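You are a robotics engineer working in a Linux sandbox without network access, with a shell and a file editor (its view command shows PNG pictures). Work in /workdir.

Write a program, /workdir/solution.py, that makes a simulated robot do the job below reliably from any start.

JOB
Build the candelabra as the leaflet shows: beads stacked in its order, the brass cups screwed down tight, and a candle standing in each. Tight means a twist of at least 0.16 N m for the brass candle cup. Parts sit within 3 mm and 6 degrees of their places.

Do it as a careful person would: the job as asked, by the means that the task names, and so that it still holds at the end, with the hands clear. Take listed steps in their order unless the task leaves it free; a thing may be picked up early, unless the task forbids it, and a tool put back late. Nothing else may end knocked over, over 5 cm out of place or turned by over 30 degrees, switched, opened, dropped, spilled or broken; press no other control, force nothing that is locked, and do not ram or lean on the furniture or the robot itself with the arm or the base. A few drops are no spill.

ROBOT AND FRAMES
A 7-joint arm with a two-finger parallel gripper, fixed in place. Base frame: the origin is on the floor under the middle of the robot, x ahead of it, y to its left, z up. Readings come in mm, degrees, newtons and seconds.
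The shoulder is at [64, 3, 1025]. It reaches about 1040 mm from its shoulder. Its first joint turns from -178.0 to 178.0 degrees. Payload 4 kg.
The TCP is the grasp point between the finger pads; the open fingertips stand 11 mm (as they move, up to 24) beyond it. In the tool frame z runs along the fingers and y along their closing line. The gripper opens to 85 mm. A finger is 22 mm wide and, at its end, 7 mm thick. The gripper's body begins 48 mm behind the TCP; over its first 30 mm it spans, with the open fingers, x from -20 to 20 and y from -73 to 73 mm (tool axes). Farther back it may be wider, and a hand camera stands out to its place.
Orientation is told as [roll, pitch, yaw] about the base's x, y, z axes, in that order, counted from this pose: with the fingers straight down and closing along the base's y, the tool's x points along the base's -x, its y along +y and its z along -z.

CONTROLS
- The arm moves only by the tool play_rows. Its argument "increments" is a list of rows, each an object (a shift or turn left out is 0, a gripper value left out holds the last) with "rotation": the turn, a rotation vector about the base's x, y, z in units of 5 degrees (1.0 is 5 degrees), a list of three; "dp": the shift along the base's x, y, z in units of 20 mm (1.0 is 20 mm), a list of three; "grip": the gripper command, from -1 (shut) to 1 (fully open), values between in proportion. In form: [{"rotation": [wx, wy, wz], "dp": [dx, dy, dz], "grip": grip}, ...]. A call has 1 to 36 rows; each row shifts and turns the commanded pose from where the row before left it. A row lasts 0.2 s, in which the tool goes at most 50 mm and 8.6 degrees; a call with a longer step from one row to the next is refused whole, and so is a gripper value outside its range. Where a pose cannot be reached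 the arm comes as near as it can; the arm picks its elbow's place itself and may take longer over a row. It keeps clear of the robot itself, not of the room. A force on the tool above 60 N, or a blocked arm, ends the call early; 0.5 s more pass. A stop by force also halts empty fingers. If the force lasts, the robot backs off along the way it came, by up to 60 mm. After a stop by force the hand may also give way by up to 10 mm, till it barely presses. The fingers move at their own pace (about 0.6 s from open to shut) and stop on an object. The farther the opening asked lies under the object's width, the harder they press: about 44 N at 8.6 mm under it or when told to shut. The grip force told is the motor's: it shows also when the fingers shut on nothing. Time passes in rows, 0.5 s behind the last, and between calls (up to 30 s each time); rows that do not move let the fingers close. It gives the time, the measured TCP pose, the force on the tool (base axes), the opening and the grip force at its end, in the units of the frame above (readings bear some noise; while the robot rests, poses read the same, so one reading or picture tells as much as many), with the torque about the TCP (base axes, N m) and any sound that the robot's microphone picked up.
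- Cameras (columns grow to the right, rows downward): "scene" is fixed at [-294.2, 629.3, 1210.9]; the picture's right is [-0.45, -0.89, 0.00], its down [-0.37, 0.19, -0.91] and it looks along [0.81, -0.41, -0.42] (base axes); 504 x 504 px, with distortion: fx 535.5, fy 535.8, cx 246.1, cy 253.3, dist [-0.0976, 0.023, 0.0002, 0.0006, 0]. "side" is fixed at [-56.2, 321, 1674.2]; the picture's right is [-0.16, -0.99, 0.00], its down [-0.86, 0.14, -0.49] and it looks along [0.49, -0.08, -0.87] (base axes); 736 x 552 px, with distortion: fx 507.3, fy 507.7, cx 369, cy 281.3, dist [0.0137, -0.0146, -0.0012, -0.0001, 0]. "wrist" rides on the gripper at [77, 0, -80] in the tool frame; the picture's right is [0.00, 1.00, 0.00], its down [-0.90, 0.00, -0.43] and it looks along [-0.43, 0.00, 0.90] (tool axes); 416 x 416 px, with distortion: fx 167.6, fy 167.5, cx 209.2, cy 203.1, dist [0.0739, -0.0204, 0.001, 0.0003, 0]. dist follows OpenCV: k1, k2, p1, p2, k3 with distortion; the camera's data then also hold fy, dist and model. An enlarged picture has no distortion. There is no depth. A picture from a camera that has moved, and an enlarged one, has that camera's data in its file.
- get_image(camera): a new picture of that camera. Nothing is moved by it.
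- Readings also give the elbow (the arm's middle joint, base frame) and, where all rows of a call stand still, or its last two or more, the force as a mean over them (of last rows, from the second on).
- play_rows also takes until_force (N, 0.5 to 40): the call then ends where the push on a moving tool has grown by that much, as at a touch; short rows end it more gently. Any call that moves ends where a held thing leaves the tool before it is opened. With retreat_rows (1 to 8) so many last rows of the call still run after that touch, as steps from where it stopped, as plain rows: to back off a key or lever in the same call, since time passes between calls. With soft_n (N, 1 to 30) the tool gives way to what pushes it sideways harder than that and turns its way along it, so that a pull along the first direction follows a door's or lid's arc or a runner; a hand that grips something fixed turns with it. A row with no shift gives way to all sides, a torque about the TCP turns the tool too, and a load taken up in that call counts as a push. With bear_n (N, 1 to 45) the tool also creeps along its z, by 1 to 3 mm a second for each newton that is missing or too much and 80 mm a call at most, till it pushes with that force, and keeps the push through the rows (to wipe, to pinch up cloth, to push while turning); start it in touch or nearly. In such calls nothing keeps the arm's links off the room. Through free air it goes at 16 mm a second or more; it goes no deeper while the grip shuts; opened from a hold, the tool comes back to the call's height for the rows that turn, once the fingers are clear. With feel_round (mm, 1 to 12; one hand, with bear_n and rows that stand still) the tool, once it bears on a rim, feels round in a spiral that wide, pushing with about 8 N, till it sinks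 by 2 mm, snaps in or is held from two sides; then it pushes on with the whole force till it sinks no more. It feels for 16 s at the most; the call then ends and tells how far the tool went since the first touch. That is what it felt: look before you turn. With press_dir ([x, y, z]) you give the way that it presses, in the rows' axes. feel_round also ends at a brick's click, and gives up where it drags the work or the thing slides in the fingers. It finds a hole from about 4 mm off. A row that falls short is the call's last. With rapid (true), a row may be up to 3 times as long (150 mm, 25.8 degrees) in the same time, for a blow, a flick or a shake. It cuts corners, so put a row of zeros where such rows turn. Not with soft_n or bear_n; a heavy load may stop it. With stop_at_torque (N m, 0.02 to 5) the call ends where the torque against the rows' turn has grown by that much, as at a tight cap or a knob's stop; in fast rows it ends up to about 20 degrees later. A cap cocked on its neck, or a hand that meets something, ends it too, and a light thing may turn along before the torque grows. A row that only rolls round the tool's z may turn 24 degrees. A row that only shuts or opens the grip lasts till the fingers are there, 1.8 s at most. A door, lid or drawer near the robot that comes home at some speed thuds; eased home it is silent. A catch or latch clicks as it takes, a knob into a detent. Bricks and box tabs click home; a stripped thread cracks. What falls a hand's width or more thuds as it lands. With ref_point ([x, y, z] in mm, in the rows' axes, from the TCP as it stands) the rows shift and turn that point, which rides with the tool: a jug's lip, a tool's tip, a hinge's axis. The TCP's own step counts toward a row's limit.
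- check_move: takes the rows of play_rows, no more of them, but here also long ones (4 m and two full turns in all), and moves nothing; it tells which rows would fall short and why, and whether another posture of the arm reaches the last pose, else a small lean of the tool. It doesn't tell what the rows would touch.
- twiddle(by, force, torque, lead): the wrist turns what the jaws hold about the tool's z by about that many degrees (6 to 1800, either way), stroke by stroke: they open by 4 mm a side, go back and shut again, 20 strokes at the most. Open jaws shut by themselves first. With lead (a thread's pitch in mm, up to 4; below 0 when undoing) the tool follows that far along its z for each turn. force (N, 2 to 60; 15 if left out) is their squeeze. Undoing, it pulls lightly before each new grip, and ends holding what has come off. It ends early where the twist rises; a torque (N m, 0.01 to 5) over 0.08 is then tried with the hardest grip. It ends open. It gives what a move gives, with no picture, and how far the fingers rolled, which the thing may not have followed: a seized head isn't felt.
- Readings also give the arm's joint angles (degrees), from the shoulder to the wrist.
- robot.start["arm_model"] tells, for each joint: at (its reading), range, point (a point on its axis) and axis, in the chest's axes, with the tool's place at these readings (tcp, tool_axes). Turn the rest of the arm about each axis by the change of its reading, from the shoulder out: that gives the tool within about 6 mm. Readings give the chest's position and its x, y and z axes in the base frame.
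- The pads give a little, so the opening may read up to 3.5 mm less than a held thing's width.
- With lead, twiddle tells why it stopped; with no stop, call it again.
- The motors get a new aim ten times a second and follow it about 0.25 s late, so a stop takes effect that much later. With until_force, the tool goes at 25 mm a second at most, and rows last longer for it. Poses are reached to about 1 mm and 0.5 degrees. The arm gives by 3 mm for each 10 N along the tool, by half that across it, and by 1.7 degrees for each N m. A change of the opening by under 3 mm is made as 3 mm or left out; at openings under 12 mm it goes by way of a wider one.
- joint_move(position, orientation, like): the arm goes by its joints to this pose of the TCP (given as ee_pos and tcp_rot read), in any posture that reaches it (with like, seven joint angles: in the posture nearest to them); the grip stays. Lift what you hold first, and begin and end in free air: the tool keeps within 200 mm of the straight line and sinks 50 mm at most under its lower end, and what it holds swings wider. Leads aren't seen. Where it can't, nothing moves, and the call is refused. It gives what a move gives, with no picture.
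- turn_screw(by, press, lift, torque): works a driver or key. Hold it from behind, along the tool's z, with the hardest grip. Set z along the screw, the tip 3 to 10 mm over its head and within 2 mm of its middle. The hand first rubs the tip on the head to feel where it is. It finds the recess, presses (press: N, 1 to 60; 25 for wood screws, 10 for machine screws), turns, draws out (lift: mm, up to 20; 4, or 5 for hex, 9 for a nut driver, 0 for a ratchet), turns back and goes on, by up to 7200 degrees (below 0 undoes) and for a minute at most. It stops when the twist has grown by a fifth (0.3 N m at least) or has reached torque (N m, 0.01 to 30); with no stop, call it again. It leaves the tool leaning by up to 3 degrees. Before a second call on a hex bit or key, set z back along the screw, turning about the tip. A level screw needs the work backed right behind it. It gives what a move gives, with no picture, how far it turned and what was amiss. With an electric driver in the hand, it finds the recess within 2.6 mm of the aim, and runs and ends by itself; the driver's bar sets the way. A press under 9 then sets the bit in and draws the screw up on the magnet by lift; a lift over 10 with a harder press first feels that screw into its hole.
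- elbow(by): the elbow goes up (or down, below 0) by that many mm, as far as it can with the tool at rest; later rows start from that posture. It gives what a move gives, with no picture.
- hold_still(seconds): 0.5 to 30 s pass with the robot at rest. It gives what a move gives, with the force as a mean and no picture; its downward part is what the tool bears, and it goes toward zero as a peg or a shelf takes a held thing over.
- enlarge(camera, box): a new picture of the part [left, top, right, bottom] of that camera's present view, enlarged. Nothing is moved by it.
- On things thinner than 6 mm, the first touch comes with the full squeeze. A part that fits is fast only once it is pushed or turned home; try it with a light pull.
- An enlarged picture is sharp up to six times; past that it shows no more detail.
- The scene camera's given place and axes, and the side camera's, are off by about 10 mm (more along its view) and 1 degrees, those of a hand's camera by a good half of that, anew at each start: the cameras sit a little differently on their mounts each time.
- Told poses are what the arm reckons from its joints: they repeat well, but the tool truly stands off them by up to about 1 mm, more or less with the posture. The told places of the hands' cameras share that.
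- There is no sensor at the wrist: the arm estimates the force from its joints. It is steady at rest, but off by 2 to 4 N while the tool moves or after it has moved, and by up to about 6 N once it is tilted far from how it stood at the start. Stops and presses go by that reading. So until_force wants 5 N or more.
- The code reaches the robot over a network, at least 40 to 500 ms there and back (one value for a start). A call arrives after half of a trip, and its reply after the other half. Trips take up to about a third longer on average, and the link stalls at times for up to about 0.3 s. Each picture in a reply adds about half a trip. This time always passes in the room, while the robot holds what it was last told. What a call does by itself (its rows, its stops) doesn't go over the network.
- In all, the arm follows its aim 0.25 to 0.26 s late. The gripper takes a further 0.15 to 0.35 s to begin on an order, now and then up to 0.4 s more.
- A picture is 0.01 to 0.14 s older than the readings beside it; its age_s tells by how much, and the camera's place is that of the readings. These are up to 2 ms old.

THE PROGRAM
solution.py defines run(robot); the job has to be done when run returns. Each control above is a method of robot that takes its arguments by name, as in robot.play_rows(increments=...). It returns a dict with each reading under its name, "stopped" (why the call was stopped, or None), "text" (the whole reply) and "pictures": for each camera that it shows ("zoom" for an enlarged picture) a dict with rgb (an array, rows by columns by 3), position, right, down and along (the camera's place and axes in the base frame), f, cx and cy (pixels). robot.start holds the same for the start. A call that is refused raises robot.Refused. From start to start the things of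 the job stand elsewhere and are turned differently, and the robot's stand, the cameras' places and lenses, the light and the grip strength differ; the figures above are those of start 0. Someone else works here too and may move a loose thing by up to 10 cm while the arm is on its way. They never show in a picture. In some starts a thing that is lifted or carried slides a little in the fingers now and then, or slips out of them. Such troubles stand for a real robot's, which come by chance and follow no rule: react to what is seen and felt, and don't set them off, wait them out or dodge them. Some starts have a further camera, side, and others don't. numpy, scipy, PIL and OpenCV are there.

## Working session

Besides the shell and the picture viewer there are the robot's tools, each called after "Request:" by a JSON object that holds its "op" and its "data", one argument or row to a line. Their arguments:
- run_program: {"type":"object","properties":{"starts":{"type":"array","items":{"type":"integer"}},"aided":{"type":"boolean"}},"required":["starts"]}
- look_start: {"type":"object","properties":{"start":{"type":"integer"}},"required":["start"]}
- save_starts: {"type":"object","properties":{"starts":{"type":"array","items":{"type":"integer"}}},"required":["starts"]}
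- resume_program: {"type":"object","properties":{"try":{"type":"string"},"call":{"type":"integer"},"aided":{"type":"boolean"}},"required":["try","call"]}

Start 0 reads:
t: 0.0
ee_pos: [458.8, -22.2, 1104.0]
tcp_rot: [-0.1, 0.0, 0.0]
ft_force: [0.0, 0.0, 0.0]
moment: [0.0, 0.0, 0.0]
grip_width: 85.3
gripper_force: 0.0
joint angles: [124.9, -42.0, 78.1, 84.0, 42.1, 102.5, 140.3]
elbow: [227.1, -221.1, 1342.0]
chest position: [0.2, -0.0, 1024.9]
chest axes: [[1.0, 0.0, 0.0], [0.0, 1.0, 0.0], [0.0, 0.0, 1.0]]
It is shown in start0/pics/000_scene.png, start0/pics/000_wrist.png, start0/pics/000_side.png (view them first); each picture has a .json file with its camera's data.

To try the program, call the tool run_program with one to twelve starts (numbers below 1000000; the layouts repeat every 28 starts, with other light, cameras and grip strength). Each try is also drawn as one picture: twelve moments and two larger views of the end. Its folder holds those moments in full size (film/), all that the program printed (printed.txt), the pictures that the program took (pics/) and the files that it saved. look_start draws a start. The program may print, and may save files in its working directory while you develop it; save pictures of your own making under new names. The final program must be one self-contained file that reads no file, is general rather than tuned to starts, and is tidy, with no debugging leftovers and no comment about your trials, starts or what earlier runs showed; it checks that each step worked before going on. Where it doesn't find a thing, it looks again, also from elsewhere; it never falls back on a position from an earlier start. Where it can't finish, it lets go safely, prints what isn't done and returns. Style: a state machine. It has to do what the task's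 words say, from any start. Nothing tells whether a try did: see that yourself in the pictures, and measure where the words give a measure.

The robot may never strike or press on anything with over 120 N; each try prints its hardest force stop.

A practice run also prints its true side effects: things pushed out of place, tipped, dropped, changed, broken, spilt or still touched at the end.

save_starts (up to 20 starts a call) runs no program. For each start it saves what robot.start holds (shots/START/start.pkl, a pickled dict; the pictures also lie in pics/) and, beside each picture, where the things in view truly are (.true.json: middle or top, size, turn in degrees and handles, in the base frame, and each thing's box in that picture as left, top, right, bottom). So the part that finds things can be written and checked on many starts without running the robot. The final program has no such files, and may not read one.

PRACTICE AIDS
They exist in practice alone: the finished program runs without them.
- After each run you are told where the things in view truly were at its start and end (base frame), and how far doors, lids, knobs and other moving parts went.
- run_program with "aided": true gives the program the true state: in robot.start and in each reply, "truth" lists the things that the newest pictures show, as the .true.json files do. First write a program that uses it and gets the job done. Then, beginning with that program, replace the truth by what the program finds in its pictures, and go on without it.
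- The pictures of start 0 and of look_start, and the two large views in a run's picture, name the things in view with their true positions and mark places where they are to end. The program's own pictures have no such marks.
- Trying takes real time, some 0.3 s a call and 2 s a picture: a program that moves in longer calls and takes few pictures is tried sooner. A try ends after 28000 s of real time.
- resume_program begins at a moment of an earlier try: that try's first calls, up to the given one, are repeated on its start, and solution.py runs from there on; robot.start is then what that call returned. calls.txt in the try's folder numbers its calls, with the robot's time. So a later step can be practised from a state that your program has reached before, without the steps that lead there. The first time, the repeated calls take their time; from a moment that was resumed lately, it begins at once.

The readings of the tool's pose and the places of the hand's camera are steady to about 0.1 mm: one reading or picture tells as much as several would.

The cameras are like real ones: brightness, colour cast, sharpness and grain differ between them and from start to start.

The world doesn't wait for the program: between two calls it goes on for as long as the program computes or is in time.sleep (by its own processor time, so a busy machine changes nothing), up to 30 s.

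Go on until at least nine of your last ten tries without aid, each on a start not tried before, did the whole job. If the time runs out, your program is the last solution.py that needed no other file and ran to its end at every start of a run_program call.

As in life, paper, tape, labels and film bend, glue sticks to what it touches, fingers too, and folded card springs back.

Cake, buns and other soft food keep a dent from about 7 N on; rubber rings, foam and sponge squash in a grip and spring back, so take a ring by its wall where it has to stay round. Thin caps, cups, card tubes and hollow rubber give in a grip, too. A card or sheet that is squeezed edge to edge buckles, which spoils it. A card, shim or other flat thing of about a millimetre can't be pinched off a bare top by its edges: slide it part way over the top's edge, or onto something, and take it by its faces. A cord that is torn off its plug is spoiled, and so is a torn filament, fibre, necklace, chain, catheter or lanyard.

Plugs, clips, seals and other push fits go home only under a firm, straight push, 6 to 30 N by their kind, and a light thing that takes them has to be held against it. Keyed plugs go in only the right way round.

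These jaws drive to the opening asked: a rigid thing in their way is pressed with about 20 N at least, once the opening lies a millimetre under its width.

```bash
cd /workdir; ls -laR . | head -50; cat start0/pics/*.json; nproc; free -g; python3 -c "import cv2, scipy, numpy; print(cv2.__version__, scipy.__version__, numpy.__version__)"
```

```text
.:
total 16
drwxr-xr-x  4 agent agent 4096 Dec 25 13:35 .
drwxr-xr-x 22 root  root  4096 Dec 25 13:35 ..
drwxr-xr-x  2 agent agent 4096 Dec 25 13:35 pics
drwxr-xr-x  3 agent agent 4096 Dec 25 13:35 start0

./pics:
total 8
drwxr-xr-x 2 agent agent 4096 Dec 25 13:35 .
drwxr-xr-x 4 agent agent 4096 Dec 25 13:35 ..

./start0:
total 12
drwxr-xr-x 3 agent agent 4096 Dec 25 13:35 .
drwxr-xr-x 4 agent agent 4096 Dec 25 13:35 ..
drwxr-xr-x 2 agent agent 4096 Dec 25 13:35 pics

./start0/pics:
total 1132
drwxr-xr-x 2 agent agent   4096 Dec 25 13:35 .
drwxr-xr-x 3 agent agent   4096 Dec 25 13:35 ..
-rw-r--r-- 1 agent agent    273 Jan  1  1970 000_scene.json
-rw-r--r-- 1 agent agent 312138 Jan  1  1970 000_scene.png
-rw-r--r-- 1 agent agent    276 Jan  1  1970 000_side.json
-rw-r--r-- 1 agent agent 556454 Jan  1  1970 000_side.png
-rw-r--r-- 1 agent agent    271 Jan  1  1970 000_wrist.json
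-rw-r--r-- 1 agent agent 265336 Jan  1  1970 000_wrist.png
{"position": [-294.2, 629.3, 1210.9], "right": [-0.4543, -0.8909, 0.0], "down": [-0.3707, 0.189, -0.9093], "along": [0.8101, -0.4131, -0.4161], "f": 535.5, "cx": 246.1, "cy": 253.3, "fy": 535.8, "dist": [-0.0976, 0.023, 0.0002, 0.0006, 0], "model": "radial", "age_s": 0.11}{"position": [-56.2, 321.0, 1674.2], "right": [-0.1623, -0.9867, 0.0], "down": [-0.859, 0.1413, -0.4921], "along": [0.4856, -0.0798, -0.8706], "f": 507.3, "cx": 369.0, "cy": 281.3, "fy": 507.7, "dist": [0.0137, -0.0146, -0.0012, -0.0001, 0], "model": "radial", "age_s": 0.106}{"position": [382.0, -21.9, 1183.6], "right": [0.0002, 1.0, -0.0027], "down": [0.9028, 0.0009, 0.4301], "along": [0.4301, -0.0026, -0.9028], "f": 167.6, "cx": 209.2, "cy": 203.1, "fy": 167.5, "dist": [0.0739, -0.0204, 0.001, 0.0003, 0], "model": "radial", "age_s": 0.084}2
               total        used        free      shared  buff/cache   available
Mem:               3           0           3           0           0           3
Swap:              0           0           0
4.12.0 1.16.1 2.3.5
```

View /workdir/start0/pics/000_scene.png

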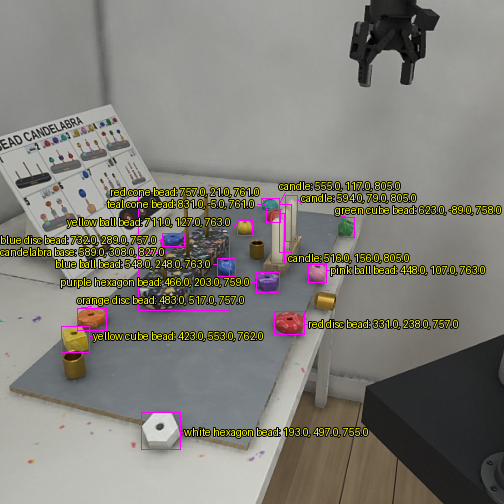

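View /workdir/start0/pics/000_wrist.png

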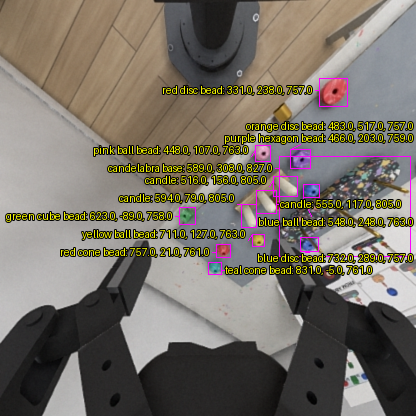

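View /workdir/start0/pics/000_side.png

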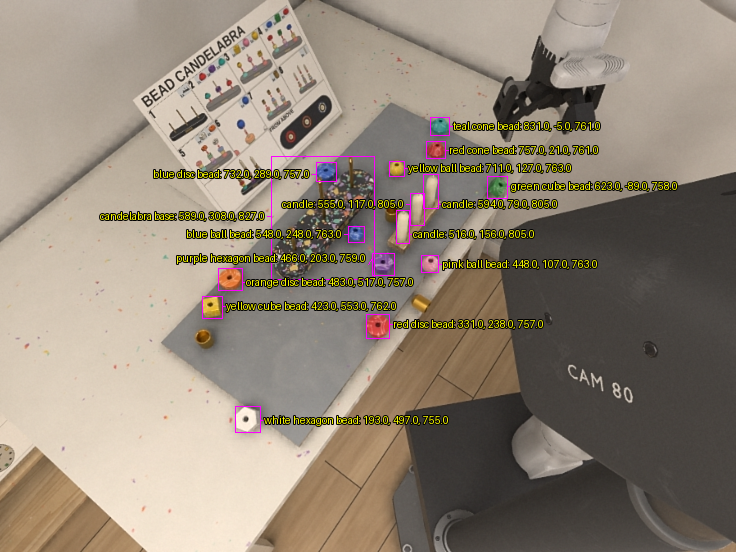

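Request:
{"op": "save_starts", "data": {
  "starts": [0,1,2,3,4,5,6,7,8,9,10,11,12,13]
}}

```text
shots/0: start.pkl, pics/000_scene.true.json, pics/000_wrist.true.json, pics/000_side.true.json
shots/1: start.pkl, pics/000_scene.true.json, pics/000_wrist.true.json, pics/000_side.true.json
shots/2: start.pkl, pics/000_scene.true.json, pics/000_wrist.true.json, pics/000_side.true.json
shots/3: start.pkl, pics/000_scene.true.json, pics/000_wrist.true.json, pics/000_side.true.json
shots/4: start.pkl, pics/000_scene.true.json, pics/000_wrist.true.json, pics/000_side.true.json
shots/5: start.pkl, pics/000_scene.true.json, pics/000_wrist.true.json, pics/000_side.true.json
shots/6: start.pkl, pics/000_scene.true.json, pics/000_wrist.true.json, pics/000_side.true.json
shots/7: start.pkl, pics/000_scene.true.json, pics/000_wrist.true.json, pics/000_side.true.json
shots/8: start.pkl, pics/000_scene.true.json, pics/000_wrist.true.json, pics/000_side.true.json
shots/9: start.pkl, pics/000_scene.true.json, pics/000_wrist.true.json, pics/000_side.true.json
shots/10: start.pkl, pics/000_scene.true.json, pics/000_wrist.true.json, pics/000_side.true.json
shots/11: start.pkl, pics/000_scene.true.json, pics/000_wrist.true.json, pics/000_side.true.json
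shots/12: start.pkl, pics/000_scene.true.json, pics/000_wrist.true.json, pics/000_side.true.json
shots/13: start.pkl, pics/000_scene.true.json, pics/000_wrist.true.json, pics/000_side.true.json
```

```bash
cd /workdir; ls -la shots/0 shots/0/pics; cat shots/0/pics/000_side.true.json; python3 -c "
import pickle
s=pickle.load(open('shots/0/start.pkl','rb'))
for k,v in s.items():
    if k=='pictures':
        for c,p in v.items(): print(c,{a:(b if a!='rgb' else b.shape) for a,b in p.items()})
    else: print(k,':',v)
"
```

```text
shots/0:
total 2460
drwxr-xr-x  3 agent agent    4096 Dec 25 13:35 .
drwxr-xr-x 16 agent agent    4096 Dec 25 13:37 ..
drwxr-xr-x  2 agent agent    4096 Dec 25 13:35 pics
-rw-r--r--  1 agent agent 2503382 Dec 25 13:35 start.pkl

shots/0/pics:
total 1120
drwxr-xr-x 2 agent agent   4096 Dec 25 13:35 .
drwxr-xr-x 3 agent agent   4096 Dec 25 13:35 ..
-rw-r--r-- 1 agent agent    273 Jan  1  1970 000_scene.json
-rw-r--r-- 1 agent agent 303274 Jan  1  1970 000_scene.png
-rw-r--r-- 1 agent agent   2784 Jan  1  1970 000_scene.true.json
-rw-r--r-- 1 agent agent    276 Jan  1  1970 000_side.json
-rw-r--r-- 1 agent agent 551511 Jan  1  1970 000_side.png
-rw-r--r-- 1 agent agent   2787 Jan  1  1970 000_side.true.json
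-rw-r--r-- 1 agent agent    271 Jan  1  1970 000_wrist.json
-rw-r--r-- 1 agent agent 253132 Jan  1  1970 000_wrist.png
-rw-r--r-- 1 agent agent   2728 Jan  1  1970 000_wrist.true.json
{"time_s": 0.0, "things": [{"name": "candelabra base", "centre": [589.0, 308.0, 827.0], "size": [310.0, 80.0, 157.0], "yaw": -44.0, "tilt": 0, "foot_top_z": [749.0, 906.0], "box": [271, 156, 374, 279]}, {"name": "teal cone bead", "centre": [831.0, -5.0, 761.0], "size": [44.0, 44.0, 24.0], "yaw": 44.0, "tilt": 0, "foot_top_z": [749.0, 773.0], "box": [430, 117, 449, 135]}, {"name": "yellow ball bead", "centre": [711.0, 127.0, 763.0], "size": [35.0, 35.0, 28.0], "yaw": -119.0, "tilt": 0, "foot_top_z": [749.0, 777.0], "box": [389, 161, 404, 176]}, {"name": "red disc bead", "centre": [331.0, 238.0, 757.0], "size": [46.0, 46.0, 16.0], "yaw": 126.0, "tilt": 0, "foot_top_z": [749.0, 765.0], "box": [366, 314, 389, 338]}, {"name": "purple hexagon bead", "centre": [466.0, 203.0, 759.0], "size": [38.0, 44.0, 20.0], "yaw": 43.0, "tilt": 0, "foot_top_z": [749.0, 769.0], "box": [372, 253, 394, 275]}, {"name": "pink ball bead", "centre": [448.0, 107.0, 763.0], "size": [35.0, 35.0, 28.0], "yaw": 27.0, "tilt": 0, "foot_top_z": [749.0, 777.0], "box": [421, 255, 438, 272]}, {"name": "green cube bead", "centre": [623.0, -89.0, 758.0], "size": [30.0, 30.0, 26.0], "yaw": -35.0, "tilt": 25, "foot_top_z": [739.0, 776.0], "box": [487, 176, 507, 198]}, {"name": "orange disc bead", "centre": [483.0, 517.0, 757.0], "size": [46.0, 46.0, 16.0], "yaw": 65.0, "tilt": 0, "foot_top_z": [749.0, 765.0], "box": [218, 268, 242, 290]}, {"name": "blue ball bead", "centre": [548.0, 248.0, 763.0], "size": [35.0, 35.0, 28.0], "yaw": -45.0, "tilt": 0, "foot_top_z": [749.0, 777.0], "box": [348, 226, 364, 242]}, {"name": "red cone bead",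 "centre": [757.0, 21.0, 761.0], "size": [44.0, 44.0, 24.0], "yaw": -162.0, "tilt": 0, "foot_top_z": [749.0, 773.0], "box": [426, 141, 445, 158]}, {"name": "yellow cube bead", "centre": [423.0, 553.0, 762.0], "size": [30.0, 30.0, 26.0], "yaw": 94.0, "tilt": 0, "foot_top_z": [749.0, 775.0], "box": [202, 296, 222, 318]}, {"name": "blue disc bead", "centre": [732.0, 289.0, 757.0], "size": [46.0, 46.0, 16.0], "yaw": 176.0, "tilt": 0, "foot_top_z": [749.0, 765.0], "box": [316, 162, 336, 181]}, {"name": "white hexagon bead", "centre": [193.0, 497.0, 755.0], "size": [38.0, 44.0, 20.0], "yaw": 150.0, "tilt": 16, "foot_top_z": [739.0, 771.0], "box": [235, 406, 260, 432]}, {"name": "candle", "centre": [516.0, 156.0, 805.0], "size": [22.0, 22.0, 104.0], "yaw": -44.0, "tilt": 0, "foot_top_z": [753.0, 857.0], "box": [396, 210, 409, 243]}, {"name": "candle", "centre": [555.0, 117.0, 805.0], "size": [22.0, 22.0, 104.0], "yaw": -44.0, "tilt": 0, "foot_top_z": [753.0, 857.0], "box": [410, 193, 424, 225]}, {"name": "candle", "centre": [594.0, 79.0, 805.0], "size": [22.0, 22.0, 104.0], "yaw": -44.0, "tilt": 0, "foot_top_z": [753.0, 857.0], "box": [423, 174, 438, 208]}]}stopped : None
text : t: 0.0
ee_pos: [458.8, -22.2, 1104.0]
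tcp_rot: [-0.1, 0.0, 0.0]
ft_force: [0.0, 0.0, 0.0]
moment: [0.0, 0.0, 0.0]
grip_width: 85.3
gripper_force: 0.0
joint angles: [124.9, -42.0, 78.1, 84.0, 42.1, 102.5, 140.3]
elbow: [227.1, -221.1, 1342.0]
chest position: [0.2, -0.0, 1024.9]
chest axes: [[1.0, 0.0, 0.0], [0.0, 1.0, 0.0], [0.0, 0.0, 1.0]]
t : 0.0
ee_pos : [458.8, -22.2, 1104.0]
tcp_rot : [-0.1, 0.0, 0.0]
ft_force : [0.0, 0.0, 0.0]
moment : [0.0, 0.0, 0.0]
grip_width : 85.3
gripper_force : 0.0
joint angles : [124.9, -42.0, 78.1, 84.0, 42.1, 102.5, 140.3]
elbow : [227.1, -221.1, 1342.0]
chest position : [0.2, -0.0, 1024.9]
chest axes : [[1.0, 0.0, 0.0], [0.0, 1.0, 0.0], [0.0, 0.0, 1.0]]
scene {'position': array([-294.2,  629.3, 1210.9]), 'right': array([-0.4543, -0.8909,  0.    ]), 'down': array([-0.3707,  0.189 , -0.9093]), 'along': array([ 0.8101, -0.4131, -0.4161]), 'f': 535.5, 'cx': 246.1, 'cy': 253.3, 'fy': 535.8, 'dist': array([-0.0976,  0.023 ,  0.0002,  0.0006,  0.    ]), 'model': 'radial', 'age_s': 0.11, 'rgb': (504, 504, 3)}
wrist {'position': array([ 382. ,  -21.9, 1183.6]), 'right': array([ 2.0e-04,  1.0e+00, -2.7e-03]), 'down': array([9.028e-01, 9.000e-04, 4.301e-01]), 'along': array([ 0.4301, -0.0026, -0.9028]), 'f': 167.6, 'cx': 209.2, 'cy': 203.1, 'fy': 167.5, 'dist': array([ 0.0739, -0.0204,  0.001 ,  0.0003,  0.    ]), 'model': 'radial', 'age_s': 0.084, 'rgb': (416, 416, 3)}
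side {'position': array([ -56.2,  321. , 1674.2]), 'right': array([-0.1623, -0.9867,  0.    ]), 'down': array([-0.859 ,  0.1413, -0.4921]), 'along': array([ 0.4856, -0.0798, -0.8706]), 'f': 507.3, 'cx': 369.0, 'cy': 281.3, 'fy': 507.7, 'dist': array([ 0.0137, -0.0146, -0.0012, -0.0001,  0.    ]), 'model': 'radial', 'age_s': 0.106, 'rgb': (552, 736, 3)}
arm_model : {'at': [124.9, -41.98, 78.12, 83.97, 42.15, 102.53, 140.27], 'range': [[-175.0, 175.0], [-126.0, 126.0], [-175.0, 175.0], [2.0, 145.0], [-175.0, 175.0], [-117.0, 117.0], [-175.0, 175.0]], 'point': [[60.0, 0.0, -128.4], [64.4, 3.1, 0.0], [150.2, -108.7, 156.4], [226.9, -221.1, 316.9], [379.8, -87.9, 365.9], [459.3, -21.7, 388.7], [459.0, -21.9, 221.3]], 'axis': [[0.0, 0.0, 1.0], [-0.8201, -0.5722, 0.0], [-0.3827, 0.5486, -0.7433], [-0.585, 0.4788, 0.6546], [-0.7513, -0.624, -0.215], [-0.6387, 0.7694, -0.0011], [0.0009, 0.0021, 1.0]], 'slides': [False, False, False, False, False, False, False], 'tcp': [458.9, -22.2, 79.2], 'tool_axes': [[-1.0, 0.0006, 0.0009], [0.0006, 1.0, -0.0021], [-0.0009, -0.0021, -1.0]]}
```

Request:
{"op": "save_starts", "data": {
  "starts": [14,15,16,17,18,19,20,21,22,23,24,25,26,27]
}}

```text
shots/14: start.pkl, pics/000_scene.true.json, pics/000_wrist.true.json, pics/000_side.true.json
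shots/15: start.pkl, pics/000_scene.true.json, pics/000_wrist.true.json, pics/000_side.true.json
shots/16: start.pkl, pics/000_scene.true.json, pics/000_wrist.true.json, pics/000_side.true.json
shots/17: start.pkl, pics/000_scene.true.json, pics/000_wrist.true.json, pics/000_side.true.json
shots/18: start.pkl, pics/000_scene.true.json, pics/000_wrist.true.json, pics/000_side.true.json
shots/19: start.pkl, pics/000_scene.true.json, pics/000_wrist.true.json, pics/000_side.true.json
shots/20: start.pkl, pics/000_scene.true.json, pics/000_wrist.true.json, pics/000_side.true.json
shots/21: start.pkl, pics/000_scene.true.json, pics/000_wrist.true.json, pics/000_side.true.json
shots/22: start.pkl, pics/000_scene.true.json, pics/000_wrist.true.json, pics/000_side.true.json
shots/23: start.pkl, pics/000_scene.true.json, pics/000_wrist.true.json, pics/000_side.true.json
shots/24: start.pkl, pics/000_scene.true.json, pics/000_wrist.true.json, pics/000_side.true.json
shots/25: start.pkl, pics/000_scene.true.json, pics/000_wrist.true.json, pics/000_side.true.json
shots/26: start.pkl, pics/000_scene.true.json, pics/000_wrist.true.json, pics/000_side.true.json
shots/27: start.pkl, pics/000_scene.true.json, pics/000_wrist.true.json, pics/000_side.true.json
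```

```bash
cd /workdir; mkdir -p tmp; cat > tmp/mont.py <<'E'
import cv2, numpy as np, sys
def mont(ims, cols, w=None):
    if w: ims=[cv2.resize(i,(w,int(i.shape[0]*w/i.shape[1])),interpolation=cv2.INTER_AREA if w<i.shape[1] else cv2.INTER_CUBIC) for i in ims]
    H=max(i.shape[0] for i in ims); W=max(i.shape[1] for i in ims)
    rows=(len(ims)+cols-1)//cols
    o=np.zeros((rows*H,cols*W,3),np.uint8)
    for k,i in enumerate(ims):
        o[k//cols*H:k//cols*H+i.shape[0],k%cols*W:k%cols*W+i.shape[1]]=i
    return o
E
python3 -c "
import sys; sys.path.insert(0,'tmp')
from mont import *
for j in range(0,28,6):
    cv2.imwrite(f'tmp/side{j}.png',mont([cv2.imread(f'shots/{s}/pics/000_side.png') for s in range(j,min(28,j+6))],3))
    cv2.imwrite(f'tmp/scene{j}.png',mont([cv2.imread(f'shots/{s}/pics/000_scene.png') for s in range(j,min(28,j+6))],3))
"
python3 - <<'E'
import json,pickle
for s in range(28):
    T={}
    for c in ['side','scene','wrist']:
        for t in json.load(open(f'/workdir/shots/{s}/pics/000_{c}.true.json'))['things']:
            T[(t['name'],tuple(t['centre']))]=t
    st=pickle.load(open(f'/workdir/shots/{s}/start.pkl','rb'))
    b=[t for t in T.values() if 'base' in t['name']]
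    print(s,st['ee_pos'],st['tcp_rot'],st['chest position'],[(t['centre'],t['size'],t['yaw'],t['foot_top_z']) for t in b], len(T), sum('candle' in t['name'] for t in T.values()))
E
```

```text
0 [458.8, -22.2, 1104.0] [-0.1, 0.0, 0.0] [0.2, -0.0, 1024.9] [([589.0, 308.0, 827.0], [310.0, 80.0, 157.0], -44.0, [749.0, 906.0])] 16 3
1 [451.4, 260.3, 1057.1] [0.1, -0.1, -0.3] [-0.1, -0.0, 1024.6] [([652.0, 314.0, 827.0], [310.0, 80.0, 157.0], -43.0, [749.0, 906.0])] 16 3
2 [251.2, 385.5, 1059.9] [0.1, 0.1, -0.1] [0.1, -0.0, 1024.8] [([616.0, 237.0, 827.0], [310.0, 80.0, 157.0], -62.0, [749.0, 906.0])] 16 4
3 [474.4, 265.1, 1030.4] [0.0, 0.0, 0.0] [0.0, -0.1, 1024.8] [([641.0, 230.0, 827.0], [310.0, 80.0, 157.0], 168.0, [749.0, 906.0])] 16 3
4 [412.9, 112.4, 1006.7] [0.1, 0.0, -0.1] [-0.1, -0.1, 1024.8] [([565.0, 429.0, 827.0], [310.0, 80.0, 157.0], 154.0, [749.0, 906.0])] 16 3
5 [378.7, 260.2, 1104.7] [0.1, 0.0, -0.1] [0.1, -0.0, 1024.8] [([639.0, 403.0, 827.0], [310.0, 80.0, 157.0], 121.0, [749.0, 906.0])] 16 3
6 [338.3, 311.3, 1070.4] [0.0, 0.0, -0.1] [-0.1, 0.1, 1024.8] [([629.0, 234.0, 827.0], [310.0, 80.0, 157.0], -44.0, [749.0, 906.0])] 16 3
7 [360.0, -286.3, 1015.4] [0.0, 0.0, 0.0] [0.0, -0.1, 1024.8] [([651.0, -33.0, 827.0], [310.0, 80.0, 157.0], -90.0, [749.0, 906.0])] 16 3
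8 [446.0, 111.3, 1036.2] [0.0, 0.0, 0.0] [0.1, 0.0, 1024.8] [([615.0, 375.0, 827.0], [310.0, 80.0, 157.0], -46.0, [749.0, 906.0])] 16 3
9 [41.3, 458.2, 1017.7] [0.0, 0.0, 0.0] [-0.0, -0.1, 1024.9] [([428.0, 436.0, 827.0], [310.0, 80.0, 157.0], 140.0, [749.0, 906.0])] 16 3
10 [442.6, 278.5, 1054.7] [0.0, 0.0, 0.0] [-0.1, 0.0, 1024.7] [([601.0, 315.0, 827.0], [310.0, 80.0, 157.0], -59.0, [749.0, 906.0])] 16 3
11 [441.9, 3.3, 1065.1] [0.0, 0.0, -0.1] [-0.2, 0.1, 1024.8] [([572.0, 347.0, 827.0], [310.0, 80.0, 157.0], 149.0, [749.0, 906.0])] 16 3
12 [398.2, 275.6, 1087.6] [0.0, 0.0, 0.1] [0.1, 0.0, 1024.9] [([582.0, 376.0, 827.0], [310.0, 80.0, 157.0], 138.0, [749.0, 906.0])] 16 3
13 [406.9, 316.7, 1096.8] [0.1, 0.0, 0.0] [-0.1, -0.0, 1024.8] [([672.0, 345.0, 827.0], [310.0, 80.0, 157.0], -53.0, [749.0, 906.0])] 16 3
14 [107.6, 360.4, 1099.4] [0.0, 0.0, 0.0] [-0.0, 0.0, 1024.9] [([617.0, 357.0, 827.0], [310.0, 80.0, 157.0], -45.0, [749.0, 906.0])] 16 3
15 [415.3, 171.9, 1028.6] [0.0, 0.0, -0.1] [0.0, -0.0, 1024.8] [([653.0, 322.0, 827.0], [310.0, 80.0, 157.0], -45.0, [749.0, 906.0])] 16 3
16 [459.7, -1.7, 1056.7] [0.0, 0.0, 0.0] [-0.1, -0.1, 1024.9] [([570.0, 331.0, 827.0], [310.0, 80.0, 157.0], -45.0, [749.0, 906.0])] 16 3
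17 [256.1, 355.6, 1020.6] [0.0, 0.0, 0.0] [-0.1, 0.0, 1024.8] [([545.0, 456.0, 827.0], [310.0, 80.0, 157.0], 101.0, [749.0, 906.0])] 16 3
18 [313.6, 336.7, 1038.8] [0.0, 0.0, 0.0] [0.2, 0.0, 1024.7] [([585.0, 383.0, 827.0], [310.0, 80.0, 157.0], -44.0, [749.0, 906.0])] 16 3
19 [452.5, 80.9, 1041.3] [0.0, 0.0, -0.1] [-0.0, 0.1, 1024.7] [([539.0, 589.0, 825.0], [310.0, 80.0, 157.0], 129.0, [738.0, 912.0])] 16 3
20 [230.8, 397.7, 1080.5] [0.0, 0.0, 0.0] [0.0, -0.1, 1024.9] [([582.0, 392.0, 827.0], [310.0, 80.0, 157.0], -45.0, [749.0, 906.0])] 16 3
21 [427.7, 185.3, 1072.8] [0.0, 0.0, -0.1] [0.1, 0.2, 1024.6] [([602.0, 365.0, 827.0], [310.0, 80.0, 157.0], -43.0, [749.0, 906.0])] 16 3
22 [178.4, 404.3, 1087.0] [0.0, 0.0, 0.0] [0.0, -0.1, 1024.8] [([435.0, 440.0, 827.0], [310.0, 80.0, 157.0], 140.0, [749.0, 906.0])] 16 3
23 [60.6, 455.7, 1028.2] [0.0, 0.0, -0.1] [-0.0, -0.0, 1024.6] [([501.0, 366.0, 827.0], [310.0, 80.0, 157.0], 141.0, [749.0, 906.0])] 16 3
24 [458.7, 36.0, 1068.6] [0.0, -0.1, 0.0] [0.1, 0.1, 1024.7] [([606.0, 249.0, 827.0], [310.0, 80.0, 157.0], -43.0, [749.0, 906.0])] 16 3
25 [459.7, 10.3, 1102.6] [0.0, 0.0, 0.0] [-0.1, -0.1, 1024.7] [([585.0, 388.0, 827.0], [310.0, 80.0, 157.0], 98.0, [749.0, 906.0])] 16 3
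26 [104.0, 447.9, 1018.1] [0.1, -0.1, 0.0] [0.1, -0.0, 1024.6] [([633.0, 378.0, 827.0], [310.0, 80.0, 157.0], -34.0, [749.0, 906.0])] 16 3
27 [431.7, 24.8, 1052.9] [0.0, -0.1, 0.0] [-0.0, -0.1, 1024.8] [([619.0, 72.0, 827.0], [310.0, 80.0, 157.0], 94.0, [749.0, 906.0])] 16 3
```

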